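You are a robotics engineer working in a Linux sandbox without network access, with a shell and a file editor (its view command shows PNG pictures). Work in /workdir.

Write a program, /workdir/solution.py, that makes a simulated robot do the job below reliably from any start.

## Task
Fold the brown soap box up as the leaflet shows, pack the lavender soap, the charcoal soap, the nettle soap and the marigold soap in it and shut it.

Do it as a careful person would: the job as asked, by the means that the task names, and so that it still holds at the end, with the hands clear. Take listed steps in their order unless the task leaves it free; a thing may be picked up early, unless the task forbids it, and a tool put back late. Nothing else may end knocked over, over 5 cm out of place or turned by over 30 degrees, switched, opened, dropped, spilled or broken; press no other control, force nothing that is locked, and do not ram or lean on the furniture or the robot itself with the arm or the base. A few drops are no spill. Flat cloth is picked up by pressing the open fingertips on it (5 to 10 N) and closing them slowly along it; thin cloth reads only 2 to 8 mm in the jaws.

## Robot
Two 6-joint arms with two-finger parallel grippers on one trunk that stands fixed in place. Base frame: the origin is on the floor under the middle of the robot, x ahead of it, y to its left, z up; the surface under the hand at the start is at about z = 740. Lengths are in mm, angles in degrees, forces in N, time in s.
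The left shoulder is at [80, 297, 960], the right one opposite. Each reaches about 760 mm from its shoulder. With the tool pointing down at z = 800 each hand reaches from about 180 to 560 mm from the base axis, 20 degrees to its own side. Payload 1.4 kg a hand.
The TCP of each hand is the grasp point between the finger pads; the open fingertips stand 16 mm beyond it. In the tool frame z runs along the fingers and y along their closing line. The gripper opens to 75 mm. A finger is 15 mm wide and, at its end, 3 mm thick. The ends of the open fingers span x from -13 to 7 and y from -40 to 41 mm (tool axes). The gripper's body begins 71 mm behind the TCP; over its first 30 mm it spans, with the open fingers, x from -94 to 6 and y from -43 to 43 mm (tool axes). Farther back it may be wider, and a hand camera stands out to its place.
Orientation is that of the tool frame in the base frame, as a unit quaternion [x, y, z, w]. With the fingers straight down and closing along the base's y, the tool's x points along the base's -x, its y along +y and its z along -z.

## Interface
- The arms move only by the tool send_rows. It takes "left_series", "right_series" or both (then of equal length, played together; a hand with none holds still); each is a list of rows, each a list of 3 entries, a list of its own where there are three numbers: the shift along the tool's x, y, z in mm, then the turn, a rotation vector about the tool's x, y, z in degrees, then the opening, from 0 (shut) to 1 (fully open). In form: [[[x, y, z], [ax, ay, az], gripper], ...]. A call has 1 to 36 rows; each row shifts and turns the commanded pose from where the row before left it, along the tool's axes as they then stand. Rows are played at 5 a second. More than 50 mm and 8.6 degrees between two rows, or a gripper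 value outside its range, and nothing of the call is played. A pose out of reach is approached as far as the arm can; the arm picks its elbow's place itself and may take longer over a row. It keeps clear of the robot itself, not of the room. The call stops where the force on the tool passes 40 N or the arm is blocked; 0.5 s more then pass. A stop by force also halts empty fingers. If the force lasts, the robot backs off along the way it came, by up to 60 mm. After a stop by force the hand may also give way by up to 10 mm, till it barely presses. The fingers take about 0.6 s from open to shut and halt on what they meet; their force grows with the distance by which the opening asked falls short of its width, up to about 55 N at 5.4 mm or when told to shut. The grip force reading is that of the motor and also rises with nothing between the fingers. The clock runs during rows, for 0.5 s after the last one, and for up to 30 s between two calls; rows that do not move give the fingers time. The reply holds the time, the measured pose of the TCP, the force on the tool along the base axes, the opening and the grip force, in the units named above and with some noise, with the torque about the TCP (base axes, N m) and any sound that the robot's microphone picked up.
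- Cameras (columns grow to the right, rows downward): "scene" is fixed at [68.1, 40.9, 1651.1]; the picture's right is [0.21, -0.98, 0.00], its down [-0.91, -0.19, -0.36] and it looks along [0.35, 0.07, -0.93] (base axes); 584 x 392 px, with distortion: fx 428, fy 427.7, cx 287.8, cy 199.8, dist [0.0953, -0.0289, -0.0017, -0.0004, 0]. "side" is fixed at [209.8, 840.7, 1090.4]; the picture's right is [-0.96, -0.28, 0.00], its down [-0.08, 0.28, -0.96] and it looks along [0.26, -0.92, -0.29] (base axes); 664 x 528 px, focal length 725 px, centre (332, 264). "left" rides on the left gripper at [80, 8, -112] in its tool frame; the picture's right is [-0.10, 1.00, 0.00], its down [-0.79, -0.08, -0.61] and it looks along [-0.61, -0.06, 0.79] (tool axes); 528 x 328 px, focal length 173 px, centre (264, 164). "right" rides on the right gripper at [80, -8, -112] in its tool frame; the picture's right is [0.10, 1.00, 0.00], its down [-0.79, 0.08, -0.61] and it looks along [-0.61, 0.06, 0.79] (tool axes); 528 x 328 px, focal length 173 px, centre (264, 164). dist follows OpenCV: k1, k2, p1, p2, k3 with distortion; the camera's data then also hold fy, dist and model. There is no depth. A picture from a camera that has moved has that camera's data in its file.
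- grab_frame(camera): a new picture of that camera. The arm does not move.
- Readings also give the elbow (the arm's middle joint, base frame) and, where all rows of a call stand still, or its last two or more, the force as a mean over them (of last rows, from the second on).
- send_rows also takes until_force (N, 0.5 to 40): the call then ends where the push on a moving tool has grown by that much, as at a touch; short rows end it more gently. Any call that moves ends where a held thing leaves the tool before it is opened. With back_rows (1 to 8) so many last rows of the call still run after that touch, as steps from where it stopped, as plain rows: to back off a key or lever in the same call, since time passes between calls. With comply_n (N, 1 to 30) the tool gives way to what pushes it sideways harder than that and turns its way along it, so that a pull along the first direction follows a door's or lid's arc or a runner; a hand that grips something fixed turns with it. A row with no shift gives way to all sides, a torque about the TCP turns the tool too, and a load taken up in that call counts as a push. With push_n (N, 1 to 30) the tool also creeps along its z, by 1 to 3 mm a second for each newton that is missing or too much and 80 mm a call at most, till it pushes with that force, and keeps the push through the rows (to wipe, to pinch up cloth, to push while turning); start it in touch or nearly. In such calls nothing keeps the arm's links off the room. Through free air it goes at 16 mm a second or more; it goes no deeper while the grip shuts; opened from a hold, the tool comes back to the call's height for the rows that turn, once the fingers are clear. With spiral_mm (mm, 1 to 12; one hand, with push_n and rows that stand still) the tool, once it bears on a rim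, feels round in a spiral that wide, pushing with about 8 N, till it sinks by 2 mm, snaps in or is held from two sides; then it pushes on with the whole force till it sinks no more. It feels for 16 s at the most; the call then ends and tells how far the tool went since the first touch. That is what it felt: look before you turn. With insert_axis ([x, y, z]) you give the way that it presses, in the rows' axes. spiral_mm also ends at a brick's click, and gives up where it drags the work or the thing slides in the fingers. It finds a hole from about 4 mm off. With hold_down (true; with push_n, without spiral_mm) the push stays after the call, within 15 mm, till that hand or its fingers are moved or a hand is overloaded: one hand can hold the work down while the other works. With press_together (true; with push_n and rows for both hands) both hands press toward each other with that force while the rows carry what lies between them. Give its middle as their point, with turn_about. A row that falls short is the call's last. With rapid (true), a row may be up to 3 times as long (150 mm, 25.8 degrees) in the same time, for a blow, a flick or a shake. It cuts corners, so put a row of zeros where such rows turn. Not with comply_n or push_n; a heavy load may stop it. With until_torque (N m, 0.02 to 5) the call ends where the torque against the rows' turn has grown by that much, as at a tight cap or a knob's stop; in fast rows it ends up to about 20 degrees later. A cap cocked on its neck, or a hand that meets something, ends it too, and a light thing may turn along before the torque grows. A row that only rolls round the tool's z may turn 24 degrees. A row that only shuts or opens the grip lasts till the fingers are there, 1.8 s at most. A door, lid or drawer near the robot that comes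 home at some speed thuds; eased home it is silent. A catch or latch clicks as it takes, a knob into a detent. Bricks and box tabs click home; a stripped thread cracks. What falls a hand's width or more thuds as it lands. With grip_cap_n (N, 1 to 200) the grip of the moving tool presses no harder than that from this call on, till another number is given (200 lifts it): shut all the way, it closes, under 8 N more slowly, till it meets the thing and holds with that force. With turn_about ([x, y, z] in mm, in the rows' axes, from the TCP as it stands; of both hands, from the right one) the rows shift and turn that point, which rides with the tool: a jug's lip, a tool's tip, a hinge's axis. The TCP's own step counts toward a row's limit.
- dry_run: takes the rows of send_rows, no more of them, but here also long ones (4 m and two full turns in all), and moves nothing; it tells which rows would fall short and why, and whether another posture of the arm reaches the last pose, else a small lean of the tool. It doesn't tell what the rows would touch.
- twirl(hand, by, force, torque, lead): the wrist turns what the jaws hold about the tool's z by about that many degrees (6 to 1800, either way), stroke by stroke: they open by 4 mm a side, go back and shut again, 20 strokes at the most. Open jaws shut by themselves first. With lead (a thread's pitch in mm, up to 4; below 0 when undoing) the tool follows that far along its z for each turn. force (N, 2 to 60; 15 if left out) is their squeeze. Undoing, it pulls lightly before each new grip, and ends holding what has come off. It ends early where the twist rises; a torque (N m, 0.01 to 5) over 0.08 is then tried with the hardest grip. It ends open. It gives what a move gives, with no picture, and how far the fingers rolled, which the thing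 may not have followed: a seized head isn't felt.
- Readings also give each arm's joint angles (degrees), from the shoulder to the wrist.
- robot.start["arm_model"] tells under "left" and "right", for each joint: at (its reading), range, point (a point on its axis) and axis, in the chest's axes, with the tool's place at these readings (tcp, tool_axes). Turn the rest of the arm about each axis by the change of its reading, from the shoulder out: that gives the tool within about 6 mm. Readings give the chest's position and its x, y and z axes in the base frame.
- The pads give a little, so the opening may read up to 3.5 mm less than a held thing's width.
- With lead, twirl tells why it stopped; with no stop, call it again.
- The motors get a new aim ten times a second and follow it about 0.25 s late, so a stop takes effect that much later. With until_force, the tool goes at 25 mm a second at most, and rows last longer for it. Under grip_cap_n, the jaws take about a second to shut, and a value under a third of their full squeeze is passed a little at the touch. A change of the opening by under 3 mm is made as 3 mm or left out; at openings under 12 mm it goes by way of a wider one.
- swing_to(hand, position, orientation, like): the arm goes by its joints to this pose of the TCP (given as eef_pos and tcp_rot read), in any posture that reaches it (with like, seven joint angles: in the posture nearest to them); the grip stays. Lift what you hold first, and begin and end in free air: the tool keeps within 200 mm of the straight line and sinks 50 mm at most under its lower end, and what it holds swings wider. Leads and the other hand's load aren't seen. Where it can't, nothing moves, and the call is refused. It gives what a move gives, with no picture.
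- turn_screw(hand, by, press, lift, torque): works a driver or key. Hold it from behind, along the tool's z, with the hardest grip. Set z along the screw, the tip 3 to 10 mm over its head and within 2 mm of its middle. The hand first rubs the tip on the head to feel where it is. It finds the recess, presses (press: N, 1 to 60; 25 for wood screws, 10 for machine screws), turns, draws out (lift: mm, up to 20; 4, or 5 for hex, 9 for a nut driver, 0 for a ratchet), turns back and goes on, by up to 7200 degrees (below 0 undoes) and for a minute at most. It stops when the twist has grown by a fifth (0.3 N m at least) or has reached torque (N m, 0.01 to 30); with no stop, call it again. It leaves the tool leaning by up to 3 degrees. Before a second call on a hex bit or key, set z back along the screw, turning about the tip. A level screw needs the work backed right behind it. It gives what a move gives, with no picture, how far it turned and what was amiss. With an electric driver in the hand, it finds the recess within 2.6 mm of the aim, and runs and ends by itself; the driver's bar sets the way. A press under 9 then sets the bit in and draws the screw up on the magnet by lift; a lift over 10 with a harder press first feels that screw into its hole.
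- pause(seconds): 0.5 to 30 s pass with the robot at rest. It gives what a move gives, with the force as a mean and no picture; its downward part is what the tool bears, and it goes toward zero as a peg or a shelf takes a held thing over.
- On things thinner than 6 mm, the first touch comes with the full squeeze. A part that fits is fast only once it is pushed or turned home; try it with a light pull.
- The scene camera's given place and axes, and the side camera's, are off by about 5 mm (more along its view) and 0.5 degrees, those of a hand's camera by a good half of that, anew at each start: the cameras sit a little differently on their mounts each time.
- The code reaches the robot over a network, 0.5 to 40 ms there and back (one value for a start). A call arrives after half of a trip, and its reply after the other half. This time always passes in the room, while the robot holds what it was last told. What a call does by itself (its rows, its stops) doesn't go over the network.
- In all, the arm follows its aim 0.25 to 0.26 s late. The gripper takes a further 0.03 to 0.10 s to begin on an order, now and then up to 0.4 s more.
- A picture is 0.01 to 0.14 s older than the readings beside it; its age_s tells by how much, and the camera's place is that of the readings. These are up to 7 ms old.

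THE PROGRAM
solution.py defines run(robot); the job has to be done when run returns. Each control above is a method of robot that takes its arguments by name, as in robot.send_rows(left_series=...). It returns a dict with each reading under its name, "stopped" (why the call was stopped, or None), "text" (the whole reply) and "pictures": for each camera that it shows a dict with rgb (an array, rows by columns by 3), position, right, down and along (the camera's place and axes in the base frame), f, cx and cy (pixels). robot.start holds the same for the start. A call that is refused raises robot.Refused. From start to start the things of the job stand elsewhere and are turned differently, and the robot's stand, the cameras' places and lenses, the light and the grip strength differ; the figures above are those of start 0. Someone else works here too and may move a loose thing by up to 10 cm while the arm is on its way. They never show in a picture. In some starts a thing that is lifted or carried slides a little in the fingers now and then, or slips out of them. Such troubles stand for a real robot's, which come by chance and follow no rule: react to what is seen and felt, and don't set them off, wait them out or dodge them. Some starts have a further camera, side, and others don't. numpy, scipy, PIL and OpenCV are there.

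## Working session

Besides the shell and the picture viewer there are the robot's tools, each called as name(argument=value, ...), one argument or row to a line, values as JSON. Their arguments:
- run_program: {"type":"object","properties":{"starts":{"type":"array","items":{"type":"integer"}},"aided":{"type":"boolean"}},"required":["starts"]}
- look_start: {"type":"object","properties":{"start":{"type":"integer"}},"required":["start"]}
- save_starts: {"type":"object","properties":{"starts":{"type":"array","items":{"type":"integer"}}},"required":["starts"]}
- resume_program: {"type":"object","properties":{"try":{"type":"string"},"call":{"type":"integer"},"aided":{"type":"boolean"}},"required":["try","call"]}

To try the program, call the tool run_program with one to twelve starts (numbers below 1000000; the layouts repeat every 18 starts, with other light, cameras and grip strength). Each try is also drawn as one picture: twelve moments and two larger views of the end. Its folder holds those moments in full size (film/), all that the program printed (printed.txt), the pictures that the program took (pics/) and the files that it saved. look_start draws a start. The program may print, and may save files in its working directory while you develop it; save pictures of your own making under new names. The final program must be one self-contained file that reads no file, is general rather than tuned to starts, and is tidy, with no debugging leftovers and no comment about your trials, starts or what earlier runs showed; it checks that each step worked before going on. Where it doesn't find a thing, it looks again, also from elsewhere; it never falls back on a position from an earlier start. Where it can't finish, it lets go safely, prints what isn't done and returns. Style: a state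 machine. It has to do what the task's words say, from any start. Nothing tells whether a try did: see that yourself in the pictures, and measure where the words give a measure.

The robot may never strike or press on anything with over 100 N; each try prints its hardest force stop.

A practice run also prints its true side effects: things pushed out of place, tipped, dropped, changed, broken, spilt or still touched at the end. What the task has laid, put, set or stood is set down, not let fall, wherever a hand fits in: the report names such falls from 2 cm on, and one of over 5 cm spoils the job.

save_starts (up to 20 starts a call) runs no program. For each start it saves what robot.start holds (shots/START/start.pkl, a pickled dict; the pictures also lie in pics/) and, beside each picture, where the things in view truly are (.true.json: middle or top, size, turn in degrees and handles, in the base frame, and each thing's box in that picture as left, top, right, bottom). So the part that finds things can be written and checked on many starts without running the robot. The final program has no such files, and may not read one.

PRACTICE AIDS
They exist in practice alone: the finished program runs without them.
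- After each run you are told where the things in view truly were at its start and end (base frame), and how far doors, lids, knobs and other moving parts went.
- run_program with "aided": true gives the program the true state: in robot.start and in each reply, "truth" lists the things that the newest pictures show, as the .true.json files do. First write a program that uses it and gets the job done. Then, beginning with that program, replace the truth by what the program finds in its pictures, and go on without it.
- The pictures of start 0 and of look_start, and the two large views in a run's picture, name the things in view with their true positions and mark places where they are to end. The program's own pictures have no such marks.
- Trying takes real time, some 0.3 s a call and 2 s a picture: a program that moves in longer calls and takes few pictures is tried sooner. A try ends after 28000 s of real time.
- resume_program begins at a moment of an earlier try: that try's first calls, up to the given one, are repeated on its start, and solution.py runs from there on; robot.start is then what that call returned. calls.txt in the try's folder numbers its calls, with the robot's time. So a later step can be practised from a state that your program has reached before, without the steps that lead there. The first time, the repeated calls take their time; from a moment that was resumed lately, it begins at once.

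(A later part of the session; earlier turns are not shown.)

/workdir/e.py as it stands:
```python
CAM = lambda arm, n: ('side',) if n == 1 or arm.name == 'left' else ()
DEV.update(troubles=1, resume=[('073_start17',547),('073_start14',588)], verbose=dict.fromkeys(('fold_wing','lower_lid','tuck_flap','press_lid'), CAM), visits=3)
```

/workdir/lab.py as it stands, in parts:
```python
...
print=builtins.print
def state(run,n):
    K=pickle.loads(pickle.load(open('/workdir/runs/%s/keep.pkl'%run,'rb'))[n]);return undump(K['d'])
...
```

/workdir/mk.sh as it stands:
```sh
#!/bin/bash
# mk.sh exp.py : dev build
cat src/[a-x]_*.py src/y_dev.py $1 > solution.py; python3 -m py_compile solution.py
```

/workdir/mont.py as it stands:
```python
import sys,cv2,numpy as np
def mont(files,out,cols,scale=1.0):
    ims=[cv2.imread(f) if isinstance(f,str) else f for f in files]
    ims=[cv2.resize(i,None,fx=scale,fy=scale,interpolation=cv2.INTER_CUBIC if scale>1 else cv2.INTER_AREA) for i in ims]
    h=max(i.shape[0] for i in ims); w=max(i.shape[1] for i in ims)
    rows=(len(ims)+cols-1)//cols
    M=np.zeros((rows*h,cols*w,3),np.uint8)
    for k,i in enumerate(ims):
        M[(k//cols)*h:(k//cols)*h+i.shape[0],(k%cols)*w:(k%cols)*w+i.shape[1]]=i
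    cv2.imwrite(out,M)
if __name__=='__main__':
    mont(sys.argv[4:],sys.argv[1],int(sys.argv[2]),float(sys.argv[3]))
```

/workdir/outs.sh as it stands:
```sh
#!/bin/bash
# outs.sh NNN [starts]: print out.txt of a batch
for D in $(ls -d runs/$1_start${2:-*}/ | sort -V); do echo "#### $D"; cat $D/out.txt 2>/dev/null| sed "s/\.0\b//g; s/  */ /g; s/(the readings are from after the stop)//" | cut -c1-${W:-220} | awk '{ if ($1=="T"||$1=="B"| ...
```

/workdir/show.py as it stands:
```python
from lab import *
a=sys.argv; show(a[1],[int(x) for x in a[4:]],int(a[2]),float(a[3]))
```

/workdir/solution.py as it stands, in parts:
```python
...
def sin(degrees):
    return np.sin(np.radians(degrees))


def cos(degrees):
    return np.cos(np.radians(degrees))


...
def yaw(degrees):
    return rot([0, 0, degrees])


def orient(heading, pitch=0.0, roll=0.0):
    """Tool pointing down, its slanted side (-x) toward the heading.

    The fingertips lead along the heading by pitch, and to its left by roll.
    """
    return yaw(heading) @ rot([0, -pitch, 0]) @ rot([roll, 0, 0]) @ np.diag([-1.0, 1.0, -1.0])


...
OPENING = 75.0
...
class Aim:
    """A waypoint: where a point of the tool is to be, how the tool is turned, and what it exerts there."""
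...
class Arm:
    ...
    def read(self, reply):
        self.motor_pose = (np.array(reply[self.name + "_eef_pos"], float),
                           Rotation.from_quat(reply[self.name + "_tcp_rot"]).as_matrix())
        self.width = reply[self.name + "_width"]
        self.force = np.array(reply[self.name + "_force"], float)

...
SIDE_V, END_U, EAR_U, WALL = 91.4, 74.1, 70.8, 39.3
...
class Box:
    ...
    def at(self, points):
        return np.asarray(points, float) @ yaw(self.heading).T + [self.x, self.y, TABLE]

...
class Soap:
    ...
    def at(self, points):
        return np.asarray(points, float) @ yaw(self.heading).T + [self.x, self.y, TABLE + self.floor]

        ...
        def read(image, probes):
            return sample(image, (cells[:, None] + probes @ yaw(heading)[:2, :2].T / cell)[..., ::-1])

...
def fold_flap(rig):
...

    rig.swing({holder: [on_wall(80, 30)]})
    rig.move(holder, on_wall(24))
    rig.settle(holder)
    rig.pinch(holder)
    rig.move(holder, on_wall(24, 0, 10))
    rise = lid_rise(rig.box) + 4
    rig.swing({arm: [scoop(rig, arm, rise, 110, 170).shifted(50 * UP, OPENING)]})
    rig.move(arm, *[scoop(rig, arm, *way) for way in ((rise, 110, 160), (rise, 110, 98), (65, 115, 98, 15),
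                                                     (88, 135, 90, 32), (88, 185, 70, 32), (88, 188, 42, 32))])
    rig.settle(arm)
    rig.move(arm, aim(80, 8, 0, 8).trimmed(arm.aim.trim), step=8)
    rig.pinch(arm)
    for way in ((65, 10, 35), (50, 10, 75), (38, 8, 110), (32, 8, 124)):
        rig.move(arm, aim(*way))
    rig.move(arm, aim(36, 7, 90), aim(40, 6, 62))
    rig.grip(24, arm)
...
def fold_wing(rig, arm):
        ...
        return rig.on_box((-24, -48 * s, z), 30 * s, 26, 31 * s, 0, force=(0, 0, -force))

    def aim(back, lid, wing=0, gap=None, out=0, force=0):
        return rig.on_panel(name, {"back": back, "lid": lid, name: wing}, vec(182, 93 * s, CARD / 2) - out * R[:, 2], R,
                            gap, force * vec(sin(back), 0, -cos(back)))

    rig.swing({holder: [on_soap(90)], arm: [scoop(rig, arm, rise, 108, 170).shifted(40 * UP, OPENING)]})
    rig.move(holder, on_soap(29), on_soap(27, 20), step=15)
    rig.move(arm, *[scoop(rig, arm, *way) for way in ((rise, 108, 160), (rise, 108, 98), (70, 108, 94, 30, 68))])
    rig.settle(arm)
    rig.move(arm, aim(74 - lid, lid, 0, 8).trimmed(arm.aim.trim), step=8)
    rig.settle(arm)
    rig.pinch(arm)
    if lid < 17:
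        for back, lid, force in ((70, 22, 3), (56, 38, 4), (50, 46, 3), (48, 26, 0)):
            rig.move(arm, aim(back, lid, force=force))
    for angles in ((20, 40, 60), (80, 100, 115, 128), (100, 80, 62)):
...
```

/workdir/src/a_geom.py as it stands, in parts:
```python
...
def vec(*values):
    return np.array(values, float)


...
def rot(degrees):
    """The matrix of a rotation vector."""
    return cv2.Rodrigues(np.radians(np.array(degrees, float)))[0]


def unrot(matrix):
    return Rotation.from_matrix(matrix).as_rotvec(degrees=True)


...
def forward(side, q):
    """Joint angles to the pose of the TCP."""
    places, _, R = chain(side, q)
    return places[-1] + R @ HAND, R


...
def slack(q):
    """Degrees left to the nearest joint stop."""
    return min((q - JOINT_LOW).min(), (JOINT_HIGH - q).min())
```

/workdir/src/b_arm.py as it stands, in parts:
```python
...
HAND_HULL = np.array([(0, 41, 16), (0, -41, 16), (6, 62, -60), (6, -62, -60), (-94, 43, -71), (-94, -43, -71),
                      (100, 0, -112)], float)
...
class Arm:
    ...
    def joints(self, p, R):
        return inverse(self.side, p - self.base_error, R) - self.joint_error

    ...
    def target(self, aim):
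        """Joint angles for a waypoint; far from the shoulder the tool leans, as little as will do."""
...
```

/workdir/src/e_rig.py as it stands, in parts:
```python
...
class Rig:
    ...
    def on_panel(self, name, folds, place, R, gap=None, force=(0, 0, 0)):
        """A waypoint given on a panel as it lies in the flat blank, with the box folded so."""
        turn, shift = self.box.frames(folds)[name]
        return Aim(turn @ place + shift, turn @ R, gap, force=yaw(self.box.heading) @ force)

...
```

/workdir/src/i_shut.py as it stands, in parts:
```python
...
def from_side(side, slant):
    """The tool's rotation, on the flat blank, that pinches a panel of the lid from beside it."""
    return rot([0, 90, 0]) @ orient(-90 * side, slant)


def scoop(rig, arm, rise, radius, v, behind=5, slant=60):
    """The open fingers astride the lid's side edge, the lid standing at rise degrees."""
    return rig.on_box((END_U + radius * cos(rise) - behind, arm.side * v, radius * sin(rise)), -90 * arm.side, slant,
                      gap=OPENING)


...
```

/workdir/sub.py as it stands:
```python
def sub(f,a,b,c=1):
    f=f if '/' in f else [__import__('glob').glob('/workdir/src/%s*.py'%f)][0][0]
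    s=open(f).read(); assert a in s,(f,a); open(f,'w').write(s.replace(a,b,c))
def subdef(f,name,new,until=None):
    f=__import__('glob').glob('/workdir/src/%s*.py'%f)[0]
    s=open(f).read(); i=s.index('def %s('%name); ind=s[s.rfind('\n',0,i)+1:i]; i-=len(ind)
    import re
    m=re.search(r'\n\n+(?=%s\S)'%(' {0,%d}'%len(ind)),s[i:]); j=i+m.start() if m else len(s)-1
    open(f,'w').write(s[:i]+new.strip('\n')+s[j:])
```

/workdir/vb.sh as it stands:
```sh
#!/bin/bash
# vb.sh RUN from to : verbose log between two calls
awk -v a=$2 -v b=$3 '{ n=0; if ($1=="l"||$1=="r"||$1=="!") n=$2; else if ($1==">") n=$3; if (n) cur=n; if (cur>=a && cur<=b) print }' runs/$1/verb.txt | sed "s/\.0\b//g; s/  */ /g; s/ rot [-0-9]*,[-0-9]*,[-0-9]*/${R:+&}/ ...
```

resume_program(
  try="073_start17",
  call=547,
  aided=true,
)

```text
start 17: the program ran to its end; ended at 995 s after 176 calls; force stops 0; side effects: none; picture: runs/080_start17/film.png
truly, at the start (base frame, mm): brown soap box middle [475.0, -24.0, 741.0], turned -86.0 degrees; lavender soap middle [366.0, 171.0, 752.0], turned 121.0 degrees; brown soap box inside top [477.0, -24.0, 743.0], turned -86.0 degrees; charcoal soap middle [590.0, 177.0, 752.0], turned 156.0 degrees; nettle soap middle [520.0, -225.0, 752.0], turned 0.0 degrees; marigold soap middle [517.0, -344.0, 752.0], turned 93.0 degrees; brown soap box left front ear middle [373.0, 80.0, 741.0], turned to 0.0 degrees (shut 90.0, open 0.0); brown soap box inner wall middle [337.0, -34.0, 741.0], turned to 0.0 degrees (shut 90.0, open 0.0); brown soap box wall top middle [359.0, -32.0, 741.0], turned to 0.0 degrees (shut 90.0, open 0.0); brown soap box front wall middle [382.0, -31.0, 741.0], turned to -0.0 degrees (shut 90.0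, open 0.0); brown soap box right front ear middle [388.0, -142.0, 741.0], turned to 0.0 degrees (shut 90.0, open 0.0); brown soap box left side middle [467.0, 87.0, 741.0], turned to 0.0 degrees (shut 90.0, open 0.0); brown soap box right side middle [483.0, -135.0, 741.0], turned to 0.0 degrees (shut 90.0, open 0.0); brown soap box left back ear middle [560.0, 93.0, 741.0], turned to 0.0 degrees (shut 90.0, open 0.0); brown soap box back wall middle [569.0, -18.0, 741.0], turned to -0.0 degrees (shut 90.0, open 0.0); brown soap box right back ear middle [576.0, -128.0, 741.0], turned to 0.0 degrees (shut 90.0, open 0.0)
truly, at the end (base frame, mm): brown soap box middle [347.0, -22.0, 741.0], turned -92.0 degrees; brown soap box inside top [349.0, -22.0, 743.0], turned -92.0 degrees; gift crate middle [458.0, 400.0, 756.0], turned -90.0 degrees; brown soap box right side middle [344.0, -113.0, 761.0], turned to 90.2 degrees (shut 90.0, open 0.0); brown soap box left side middle [350.0, 69.0, 761.0], turned to 90.2 degrees (shut 90.0, open 0.0); brown soap box wall top middle [276.0, -20.0, 781.0], turned to 88.0 degrees (shut 90.0, open 0.0); brown soap box lid middle [352.0, -22.0, 777.0], turned to 92.3 degrees (shut 90.0, open 0.0); brown soap box inner wall middle [280.0, -20.0, 762.0], turned to 91.0 degrees (shut 90.0, open 0.0); brown soap box front wall middle [273.0, -20.0, 761.0], turned to 89.2 degrees (shut 90.0, open 0.0); brown soap box lid flap middle [283.0, -20.0, 759.0], turned to 88.0 degrees (shut 90.0, open 0.0); brown soap box back wall middle [421.0, -24.0, 761.0], turned to 90.4 degrees (shut 90.0, open 0.0)
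truly, parts that move: brown soap box left front ear turns from 90 (shut) to 0 (open) degrees: 0 at the start, 0 to 0 on the way, 0 at the end; brown soap box inner wall turns from 90 (shut) to 0 (open) degrees: 0 at the start, 0 to 91 on the way, 91 at the end; brown soap box wall top turns from 90 (shut) to 0 (open) degrees: 0 at the start, 0 to 88.1 on the way, 88 at the end; brown soap box front wall turns from 90 (shut) to 0 (open) degrees: -0 at the start, -0 to 89.2 on the way, 89.2 at the end; brown soap box right front ear turns from 90 (shut) to 0 (open) degrees: 0 at the start, 0 to 0 on the way, 0 at the end; brown soap box left side turns from 90 (shut) to 0 (open) degrees: 0 at the start, 0 to 90.4 on the way, 90.2 at the end; brown soap box right side turns from 90 (shut) to 0 (open) degrees: 0 at the start, 0 to 90.4 on the way, 90.2 at the end; brown soap box left back ear turns from 90 (shut) to 0 (open) degrees: 0 at the start, 0 to 89.5 on the way, 89.4 at the end
```

```bash
cd /workdir; ./outs.sh 080; ./vb.sh 080_start17 547 800 | cut -c1-130
```

```text
#### runs/080_start17/

resume ('073_start17', 547) 0.49
 > fold_wing 547 left T 356,-19,-1 F=89 T=88 I=91 B=40 L=6 FL=57 LS=90 LFE=90 LBE=90 LW=63 RS=90 RFE=90 RBE=90 RW=8 
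 > fold_wing 597 right T 356,-19,-1 L=17 FL=49 RW=63 
 > lower_lid 645 T 357,-20,-1 B=86 L=74 LW=88 RW=88 
 > tuck_flap 677 T 351,-20,-2 B=90 L=92 FL=88 
END 723 t 994.9 real 323.13 clicks 2
 > fold_wing 547 left
 r 548 -24,-48,90 tip -21,-49,91 F 0,0,0 w0 
 l 549 148,170,114 tip 148,170,118 F -10,-2,0 w75 [BW=39 FW=89 IW=91 LBE=90 LS=90 RBE=90 RLW=8 RS=90 WT=88 box=350,-20,741/0/0]
 r 551 -24,-48,27 0,0,-20 tip -23,-50,29 F -3,-3,25 w0 [box=350,-19,741/0/0]
 l 553 81,94,101 tip 107,108,105 F 8,3,-3 w75 [BW=59 LLW=-0 L=3 box=351,-20,741/0/0]
 l 555 81,94,101 tip 96,106,107 F -3,6,3 w75 [BW=63 LLW=0 L=4]
 l 557 81,94,101 tip 97,105,107 F 2,7,5 w75 [box=351,-20,741/-1/0]
 l 559 81,94,101 tip 97,105,107 F 1,8,4 w75
 l 561 106,93,104 tip 105,83,114 F -2,0,2 w7.8 [BW=73 LLW=2 L=5 LF=64 box=354,-23,741/-2/0]
 l 563 106,93,104 tip 100,87,102 F 0,-3,2 w7.8 [BW=75 LLW=1 L=4]
 l 565 106,93,104 tip 103,94,99 F -3,-3,-1 w7.8 [BW=74]
 l 567 106,93,104 tip 104,94,99 F 1,0,-2 w7.8 [BW=73]
 l 570 85,93,107 3,0,-1 tip 87,95,101 F 4,0,-2 w2.1 [BW=80 LLW=2 L=11 box=353,-22,741/-2/0]
 l 572 91,93,102 3,0,-2 tip 89,95,100 F -5,-1,-1 w2.1 [BW=76 L=15]
 l 574 92,93,100 2,0,-2 tip 90,94,99 F 1,1,1 w2.1 [BW=71 LLW=3 L=22]
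 l 576 119,93,96 tip 116,92,94 F -8,0,-1 w2.1 [BW=63 LLW=2 L=10]
 l 578 114,90,98 tip 111,88,97 F -4,1,2 w2.1 [BW=55 LLW=60 L=18]
 l 580 114,82,98 tip 113,78,98 F -6,11,2 w3.4 [BW=56 LLW=124 L=11 LF=59 box=352,-21,741/-1/0]
 l 582 114,89,98 tip 112,90,96 F 0,0,1 w2.1 [BW=51 LLW=63 L=19]
 l 584 124,89,93 tip 120,90,93 F -6,2,2 w2.1 [BW=47 L=17 LF=57]
 l 587 86,116,133 tip 91,114,133 F 3,-2,-1 w20.2 [BW=40 L=6]
 r 589 -24,-83,130 tip -25,-84,125 F -1,2,-3 w0
 l 591 -64,347,175 tip -61,347,173 F 0,-2,-2 w75
 r 591 -64,-313,175 tip -64,-310,174 F 2,-1,-2 w74.9 
 T 356,-19,-1 F=89 T=88 I=91 B=40 L=6 FL=57 LS=90 LFE=90 LBE=90 LW=63 RS=90 RFE=90 RBE=90 RW=8 
 > fold_wing 597 right
 l 599 -24,48,90 tip -23,49,92 F -2,1,1 w0
 r 599 141,-170,120 tip 141,-170,119 F -7,1,0 w74.9 
 l 601 -24,48,27 0,0,-20 tip -22,52,29 F -3,2,22 w0
 r 603 81,-94,101 tip 91,-99,100 F 8,-4,-1 w74.9 [BW=59 L=10]
 r 605 81,-94,101 tip 78,-91,101 F 2,-1,-1 w74.9 [BW=64 L=11]
 r 607 81,-94,101 tip 77,-92,101 F -6,1,1 w74.9 [BW=65]
 r 609 81,-94,101 tip 79,-92,101 F 8,-2,-3 w74.9 [BW=64 L=10]
 r 611 109,-93,103 tip 108,-91,105 F -6,2,1 w7.7 [BW=63]
 r 613 109,-93,103 tip 110,-93,105 F -8,3,1 w7.7 [BW=62]
 r 615 109,-93,103 tip 110,-93,103 F -9,3,2 w7.7
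 r 618 85,-93,107 3,0,-1 tip 89,-92,108 F -4,1,3 w1.9 [BW=67 LLW=62 L=24 RLW=1]
 r 620 91,-93,102 3,0,-2 tip 92,-93,106 F -6,1,4 w2.1 [BW=60 L=32]
 r 622 92,-93,100 2,0,-2 tip 94,-93,102 F 3,-1,3 w2.1 [BW=49 L=45]
 r 624 119,-93,96 tip 119,-91,98 F -6,1,1 w1.9 [L=24]
 r 626 114,-90,98 tip 118,-89,100 F -1,-2,0 w1.9 [BW=42 L=32 RLW=60]
 r 628 114,-82,98 tip 117,-83,101 F -3,-8,2 w2.1 [BW=45 LBE=89 L=28 LF=27 RLW=126]
 r 630 114,-89,98 tip 118,-90,101 F -3,-1,2 w1.9 [BW=43 L=30 LF=49 RLW=63]
 r 632 124,-89,93 tip 127,-90,97 F -6,-2,2 w1.9 [BW=40 L=27]
 r 635 86,-116,133 tip 90,-114,131 F 2,1,0 w20 [BW=41 L=17]
 l 637 -25,83,130 tip -24,83,127 F 0,-1,-1 w0
 l 639 -72,348,175 tip -67,347,177 F 1,-1,-2 w74.6
 r 639 -60,-312,175 tip -64,-309,170 F 0,0,0 w74.9 
 T 356,-19,-1 L=17 FL=49 RW=63 
 > lower_lid 645
 l 647 142,144,129 tip 142,144,130 F -11,1,0 w0
 r 647 141,-143,130 tip 140,-143,128 F -5,-2,0 w0 
 l 649 139,106,111 tip 140,106,114 F -4,2,1 w0
 r 649 138,-105,112 tip 140,-105,113 F -4,-1,-1 w0 
 l 651 139,106,111 tip 140,106,112 F 0,0,1 w0
 r 651 138,-105,112 tip 137,-106,108 F -8,-1,0 w0 
 r 653 138,-105,112 tip 137,-104,111 F -1,-1,-1 w0
 l 655 128,96,117 0,-2,0 tip 129,96,112 F 5,1,0 w0 [BW=44 LLW=74 L=18 RLW=75 box=352,-20,741/-1/0]
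 r 655 128,-96,117 0,2,0 tip 128,-93,115 F 6,0,0 w0 
 l 657 121,91,120 0,-4,0 tip 119,89,116 F -2,5,-2 w0 [BW=48 LLW=90 RLW=90]
 r 657 121,-91,120 0,4,0 tip 119,-88,120 F 8,0,-1 w0 
 l 659 82,88,125 0,-5,0 tip 84,88,125 F 5,4,-1 w0 [BW=62 LLW=92 L=21 RLW=92]
 r 659 82,-88,125 0,5,0 tip 84,-87,127 F 4,-3,1 w0 
 l 661 40,88,116 0,-5,0 tip 41,88,120 F 3,4,1 w0 [BW=71 L=36 box=352,-21,741/-1/0]
 r 661 40,-88,116 0,5,0 tip 40,-87,119 F 8,-2,1 w0 
 l 663 5,88,93 -1,-5,0 tip -1,88,92 F 7,4,0 w0 [LLW=93 L=54]
 r 663 5,-88,93 -1,5,0 tip 0,-87,90 F 2,-3,-1 w0 
 l 665 -14,88,69 -1,-5,-1 tip -14,88,71 F -2,8,0 w0 [LLW=95 L=64]
 r 665 -14,-88,69 -1,5,-1 tip -13,-87,72 F -1,-5,1 w0 
 l 667 -17,88,57 0,-5,-1 tip -18,87,56 F -1,4,2 w0 [L=74 box=353,-21,741/-1/0]
 r 667 -17,-88,57 0,5,-1 tip -17,-87,57 F 0,-3,3 w0 
 l 669 -17,116,57 tip -14,114,57 F 3,-1,-1 w0 [LLW=88 RLW=88 box=353,-22,741/-1/0]
 r 669 -17,-116,57 tip -15,-112,55 F 1,0,0 w0 
 l 671 -17,151,130 tip -17,151,130 F 0,-1,-4 w0
 r 671 -16,-151,130 tip -16,-148,126 F 0,1,-2 w0 
 T 357,-20,-1 B=86 L=74 LW=88 RW=88 
 > tuck_flap 677
 l 679 36,28,108 tip 35,31,109 F -3,1,1 w0 [BW=86]
 l 681 36,28,67 tip 38,29,70 F 1,0,2 w0
 r 683 -94,-20,116 tip -92,-18,117 F -2,-5,0 w0
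 r 685 -94,-20,63 tip -91,-17,63 F 0,0,2 w0
 r 686 -94,-20,63 tip -94,-21,60 F 1,2,0 w0 
 l 687 36,28,67 tip 36,28,67 F 5,-3,0 w0
 r 689 -94,-20,63 tip -94,-19,62 F 1,1,-3 w0
 r 691 -79,-20,63 1,0,0 tip -73,-19,65 F -2,-1,4 w0 [BW=84 L=73 LF=60]
 r 693 -76,-20,61 2,0,0 tip -72,-18,62 F 0,-1,2 w0 [LF=66]
 l 695 36,28,58 -2,0,-7 tip 34,30,64 F 2,0,10 w0 [LF=64]
 r 697 -66,-20,58 2,0,0 tip -68,-19,57 F -2,2,1 w0 [L=74 LF=73]
 r 699 -56,-20,55 3,0,0 tip -59,-19,51 F -7,-3,2 w0 [LF=92]
 r 701 -54,-20,52 3,0,0 tip -56,-20,50 F -4,0,-1 w0 [LF=96 box=353,-22,741/0/0]
 l 703 35,28,54 -3,0,-9 tip 32,30,59 F 2,1,10 w0 [L=78 LF=98]
 r 703 -55,-20,45 3,0,-2 tip -58,-20,39 F -3,-1,0 w0 
 l 705 34,28,52 -3,0,-10 tip 31,30,57 F -1,3,14 w0 [BW=85 L=80 LF=106]
 r 705 -55,-20,38 3,0,-2 tip -55,-20,34 F -3,-2,5 w0 
 l 707 34,28,50 -3,0,-11 tip 30,31,56 F 0,2,13 w0 [L=81 LF=110]
 r 707 -55,-20,35 3,0,-2 tip -53,-20,32 F -3,0,2 w0 
 l 709 33,28,49 -3,0,-13 tip 30,31,54 F 3,0,16 w0 [LLW=87 L=83 LF=112 RLW=87]
 r 709 -55,-20,35 3,0,-2 tip -53,-20,32 F -3,0,1 w0 
 l 711 33,28,48 -3,0,-10 tip 30,30,54 F 0,4,14 w0
 r 713 -88,-20,72 tip -85,-19,67 F 1,1,-2 w0 [BW=91 L=92 LF=88 box=347,-22,741/-2/0]
 l 715 33,28,44 -3,0,-8 tip 20,30,41 F 0,2,8 w0
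 r 716 -88,-55,130 tip -85,-49,128 F 0,2,0 w0 
 l 717 33,63,130 tip 32,62,127 F 0,-2,-2 w0 [BW=90]
 T 351,-20,-2 B=90 L=92 FL=88 
END 723 t 994.9 real 323.13 clicks 2
```

View /workdir/runs/080_start17/film.png

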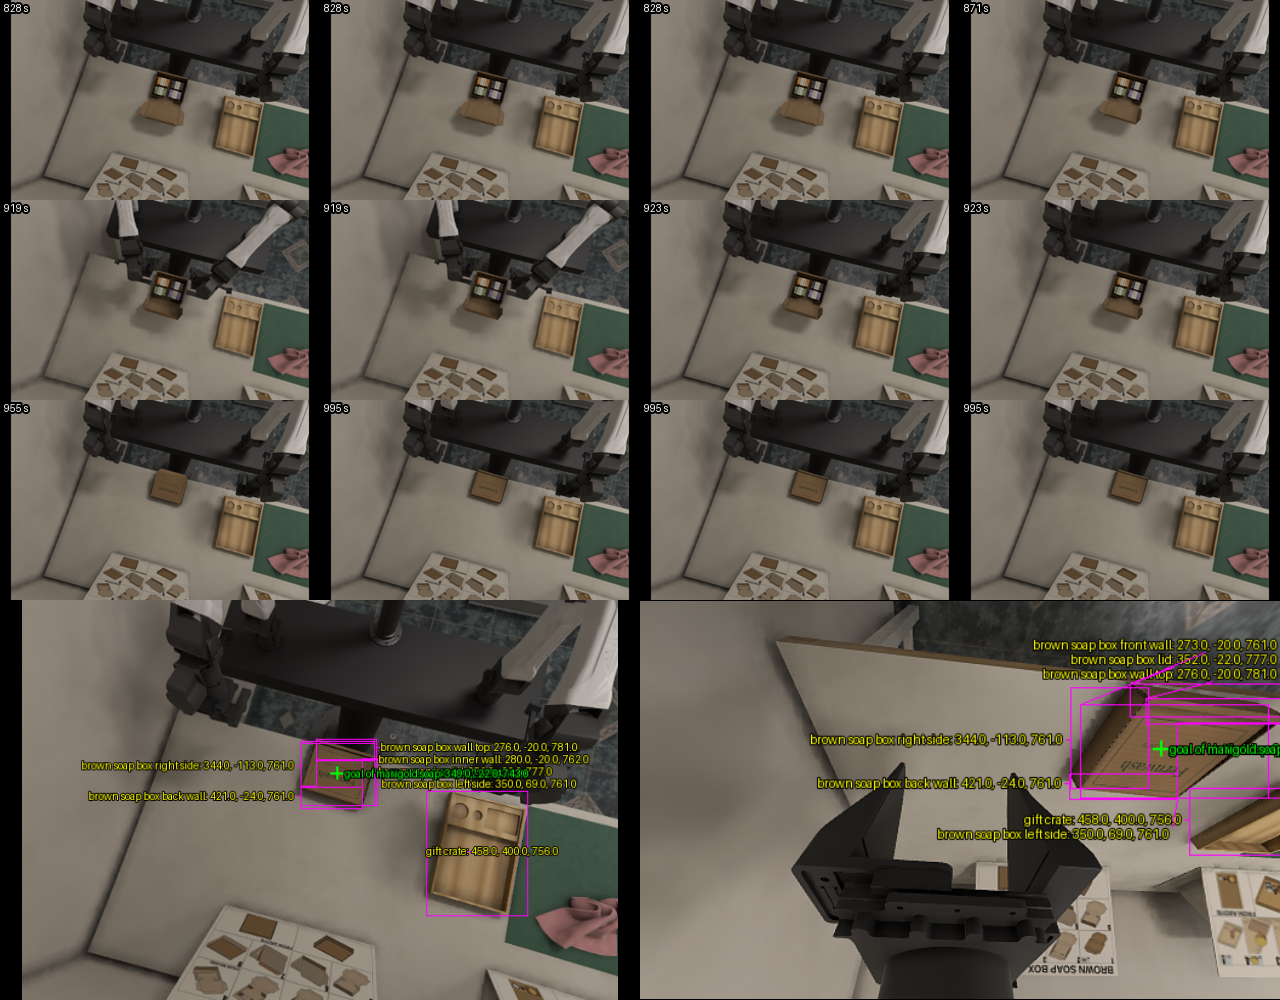

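```bash
cd /workdir; export OMP_NUM_THREADS=1 OPENBLAS_NUM_THREADS=1; cat lab.py | head -60; R=1 ./vb.sh 080_start17 547 568 | cut -c1-130
```

```text
import pickle,glob,sys
from mont import mont
exec(''.join(open(f).read() for f in sorted(glob.glob('/workdir/src/[a-y]_*.py'))).replace("open('out.txt', 'w')","__import__('sys').stdout"))
print=builtins.print
def state(run,n):
    K=pickle.loads(pickle.load(open('/workdir/runs/%s/keep.pkl'%run,'rb'))[n]);return undump(K['d'])
def log(run):
    L=pickle.load(open('/workdir/runs/%s/log.pkl'%run,'rb'))
    for e in L:
        if e['pic']['rgb'].ndim<3: e['pic']['rgb']=cv2.imdecode(e['pic']['rgb'],1)
    return L
def show(run,ns,cols=3,scale=1.0,crop=None):
    L=[e for e in log(run) if e['n'] in ns]; print([(e['n'],e['cam']) for e in L]); ims=[]
    for e in L:
        im=np.ascontiguousarray(e['pic']['rgb'][...,::-1])
        if e['cam']=='side' and e['box']:
            v=View(e['pic']); c=v.project(undump(e['box']).at([0,0,50])); x0=int(np.clip(c[0]-200,0,264)); y0=int(np.clip(c[1]-150,0,280)); im=cv2.resize(im[y0:y0+248,x0:x0+400],(528,328),interpolation=cv2.INTER_CUBIC)
        ims.append(im)
    mont(ims,'/workdir/v/a.png',cols,scale)
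 > fold_wing 547 left
 r 548 -24,-48,90 tip -21,-49,91 rot 0,-1,-1 F 0,0,0 w0 
 l 549 148,170,114 tip 148,170,118 rot 0,0,0 F -10,-2,0 w75 [BW=39 FW=89 IW=91 LBE=90 LS=90 RBE=90 RLW=8 RS=90 WT=88 box=350,-20,7
 r 551 -24,-48,27 0,0,-20 tip -23,-50,29 rot -1,0,-1 F -3,-3,25 w0 [box=350,-19,741/0/0]
 l 553 81,94,101 tip 107,108,105 rot 2,-4,3 F 8,3,-3 w75 [BW=59 LLW=-0 L=3 box=351,-20,741/0/0]
 l 555 81,94,101 tip 96,106,107 rot 1,-3,2 F -3,6,3 w75 [BW=63 LLW=0 L=4]
 l 557 81,94,101 tip 97,105,107 rot 1,-3,2 F 2,7,5 w75 [box=351,-20,741/-1/0]
 l 559 81,94,101 tip 97,105,107 rot 1,-3,2 F 1,8,4 w75
 l 561 106,93,104 tip 105,83,114 rot -1,-1,-1 F -2,0,2 w7.8 [BW=73 LLW=2 L=5 LF=64 box=354,-23,741/-2/0]
 l 563 106,93,104 tip 100,87,102 rot -1,1,-1 F 0,-3,2 w7.8 [BW=75 LLW=1 L=4]
 l 565 106,93,104 tip 103,94,99 rot 0,1,0 F -3,-3,-1 w7.8 [BW=74]
 l 567 106,93,104 tip 104,94,99 rot 0,1,0 F 1,0,-2 w7.8 [BW=73]
```

```bash
cd /workdir; export OMP_NUM_THREADS=1 OPENBLAS_NUM_THREADS=1; python3 show.py 080_start17 2 1.0 550 554 560 568
```

```text
[]Traceback (most recent call last):
  File "/workdir/show.py", line 2, in <module>
    a=sys.argv; show(a[1],[int(x) for x in a[4:]],int(a[2]),float(a[3]))
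                ~~~~^^^^^^^^^^^^^^^^^^^^^^^^^^^^^^^^^^^^^^^^^^^^^^^^^^^^
  File "/workdir/lab.py", line 19, in show
    mont(ims,'/workdir/v/a.png',cols,scale)
    ~~~~^^^^^^^^^^^^^^^^^^^^^^^^^^^^^^^^^^^
  File "/workdir/mont.py", line 5, in mont
    h=max(i.shape[0] for i in ims); w=max(i.shape[1] for i in ims)
ValueError: max() iterable argument is empty
```

View /workdir/v/a.png

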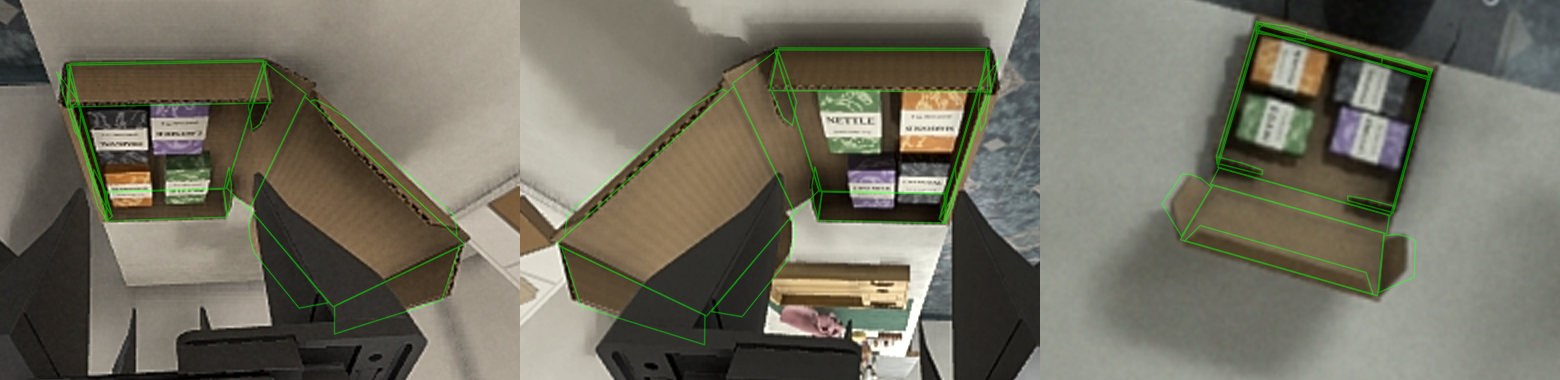

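```bash
cd /workdir; export OMP_NUM_THREADS=1 OPENBLAS_NUM_THREADS=1; python3 show.py 080_start17 2 0.9 549 553 559 567
```

```text
[(549, 'side'), (553, 'side'), (559, 'side'), (567, 'side')]
```

View /workdir/v/a.png

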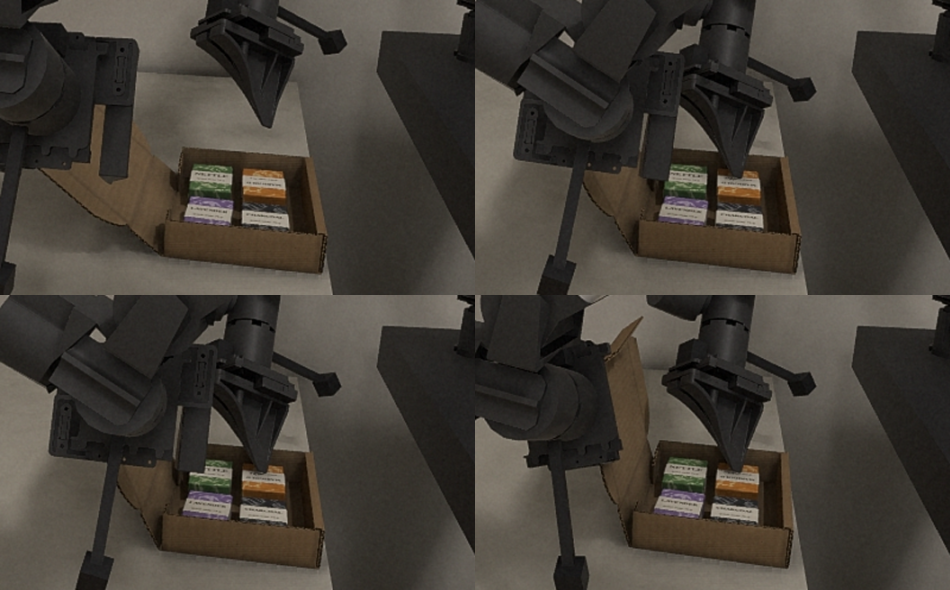

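```bash
cd /workdir; export OMP_NUM_THREADS=1 OPENBLAS_NUM_THREADS=1; cat > /tmp/t.py <<'EOF'
from lab import *
d=state('073_start17',547); rig=object.__new__(Rig); rig.__dict__.update(d); rig.left,rig.right=rig.arms
for a in rig.arms: a.joint_error*=0; a.base_error*=0
for x,y in((345,0),(380,0),(350,60),(380,-70),(350,-70),(380,70)):
    rig.box.x,rig.box.y,rig.box.heading=x,y,0
    arm=rig.left;s=1;R=from_side(1,68);out=[]
    for b,l,o in((35,4,55),(35,4,0),(42,6,0),(42,17,55),(42,17,0),(55,6,0),(68,6,0)):
        a=rig.on_panel('left wing',{'back':b,'lid':l,'left wing':0},vec(182,93,1.3)-o*R[:,2],R)
        q=arm.joints(a.tcp,a.R); q2=arm.target(a); p,Rr=forward(1,q2); hull=p+HAND_HULL@Rr.T
        out.append('%d/%d l%d z%d'%(slack(q),q[2],np.linalg.norm(unrot(Rr@a.R.T)),hull[:,2].min()-740))
    print(x,y,' | '.join(out))
EOF
PYTHONPATH=. python3 /tmp/t.py
```

```text
Traceback (most recent call last):
  File "/tmp/t.py", line 1, in <module>
    from lab import *
  File "/workdir/lab.py", line 2, in <module>
    from mont import mont
  File "/workdir/mont.py", line 1, in <module>
    import sys,cv2,numpy as np
ModuleNotFoundError: No module named 'cv2'
```

```bash
cd /workdir; export OMP_NUM_THREADS=1 OPENBLAS_NUM_THREADS=1; python3 - < /tmp/t.py
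```

```text
345 0 -36/13 l70 z-7 | -24/13 l70 z-29 | -17/13 l23 z10 | -13/32 l19 z43 | 13/54 l0 z48 | 17/63 l0 z54 | 19/89 l0 z60
380 0 -36/13 l69 z-2 | -25/13 l70 z-20 | -18/13 l69 z-13 | -22/13 l28 z36 | -8/13 l13 z29 | 5/37 l6 z45 | 19/75 l0 z60
350 60 -43/13 l70 z8 | -36/13 l70 z-19 | -30/13 l69 z-6 | -34/13 l47 z36 | -10/37 l18 z27 | -4/49 l12 z39 | 19/79 l0 z60
380 -70 -23/13 l70 z-6 | -6/13 l70 z-28 | -6/13 l24 z5 | -6/13 l15 z43 | 16/38 l4 z39 | 17/50 l0 z54 | 20/80 l0 z60
350 -70 -22/13 l70 z-13 | -6/13 l70 z-38 | 4/24 l10 z26 | 12/46 l2 z62 | 16/61 l0 z48 | 17/69 l0 z54 | 21/92 l0 z60
380 70 -44/13 l70 z13 | -37/13 l70 z-13 | -32/13 l70 z0 | -35/13 l52 z40 | -24/13 l30 z19 | -24/13 l24 z30 | 9/63 l0 z60
```

```bash
cd /workdir; export OMP_NUM_THREADS=1 OPENBLAS_NUM_THREADS=1; cat > /tmp/t.py <<'EOF'
from lab import *
d=state('073_start17',547); rig=object.__new__(Rig); rig.__dict__.update(d); rig.left,rig.right=rig.arms
for a in rig.arms: a.joint_error*=0; a.base_error*=0
for sig in (90,75,68):
  print(sig)
  for x,y in((345,0),(380,0),(350,60),(380,-70),(380,70)):
    rig.box.x,rig.box.y,rig.box.heading=x,y,0
    arm=rig.left;s=1;out=[]
    for rise,v,sl in((42,160,60),(42,98,60),(42,160,72),(42,98,72),(55,98,72)):
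        a=scoop(rig,arm,rise,108,v,5,sl); a.R=rot([0,90-sig,0])@a.R
        q=arm.joints(a.tcp,a.R); q2=arm.target(a); p,Rr=forward(1,q2); hull=p+HAND_HULL@Rr.T
        out.append('%d/%d l%d z%d'%(slack(q2),q[2],np.linalg.norm(unrot(Rr@a.R.T)),hull[:,2].min()-740))
    print(x,y,' | '.join(out))
EOF
python3 - < /tmp/t.py
```

```text
90
345 0 28/86 l0 z49 | 29/90 l0 z49 | 16/82 l0 z16 | 16/93 l0 z16 | 16/99 l0 z32
380 0 28/71 l0 z49 | 28/76 l0 z49 | 16/67 l0 z16 | 16/80 l0 z16 | 16/87 l0 z32
350 60 13/76 l0 z49 | 28/84 l0 z49 | -2/66 l0 z16 | 16/81 l0 z16 | 16/87 l0 z32
380 -70 29/77 l0 z49 | 31/77 l0 z49 | 16/81 l0 z16 | 20/85 l0 z16 | 20/91 l0 z32
380 70 12/60 l0 z49 | 27/70 l0 z49 | -10/46 l10 z13 | 16/65 l0 z16 | 16/73 l0 z32
75
345 0 17/63 l0 z50 | 26/69 l0 z50 | 13/63 l0 z18 | 15/76 l0 z18 | 15/83 l0 z34
380 0 13/39 l4 z46 | 22/48 l0 z49 | 9/40 l5 z13 | 15/58 l0 z18 | 15/68 l0 z34
350 60 7/50 l4 z47 | 16/61 l0 z50 | -19/44 l27 z5 | 12/61 l0 z18 | 15/70 l0 z34
380 -70 24/49 l0 z50 | 27/51 l0 z50 | 15/60 l0 z18 | 17/68 l0 z18 | 17/77 l0 z34
380 70 7/13 l11 z44 | 12/37 l5 z46 | -35/13 l43 z8 | 7/36 l7 z11 | 7/51 l4 z30
68
345 0 7/49 l1 z49 | 20/56 l0 z51 | 7/52 l5 z14 | 14/67 l0 z20 | 14/75 l0 z36
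380 0 12/13 l12 z39 | 22/17 l8 z40 | 7/13 l17 z3 | 13/44 l2 z16 | 14/57 l0 z36
350 60 7/30 l13 z43 | 7/46 l2 z48 | -34/25 l70 z9 | 7/49 l6 z13 | 7/60 l2 z33
380 -70 23/21 l8 z41 | 23/29 l6 z41 | 14/47 l1 z18 | 15/59 l0 z20 | 15/69 l0 z36
380 70 7/13 l20 z41 | 11/13 l13 z39 | -48/13 l70 z14 | 2/13 l22 z1 | 4/35 l19 z18
```

```bash
cd /workdir; export OMP_NUM_THREADS=1 OPENBLAS_NUM_THREADS=1; python3 - <<'EOF'
from sub import *
subdef('i_','scoop','''
def scoop(rig, arm, rise, radius, v, behind=-2, slant=60):
    """The open fingers astride the lid's side edge, the lid standing at rise degrees."""
    R = yaw(rig.box.heading) @ rot([0, np.interp(rise, (60, 88), (14, 0)), 0]) @ orient(-90 * arm.side, slant)
    return Aim(rig.box.at((END_U + radius * cos(rise) - behind, arm.side * v, radius * sin(rise))), R, OPENING)
''')
sub('i_',"(rise, 108, 98), (70, 108, 94, 30, 68))","(rise, 108, 101), (70, 108, 96, 30, 68))")
sub('i_',"(rise, 110, 98), (65, 115, 98, 15)","(rise, 110, 101), (65, 115, 98, 15)")
EOF
echo "DEV.update(troubles=3)" > e.py; ./mk.sh e.py; python3 -c "import ast;ast.parse(open('solution.py').read())"; cp -r src old/src_080
```

```text
(no output)
```

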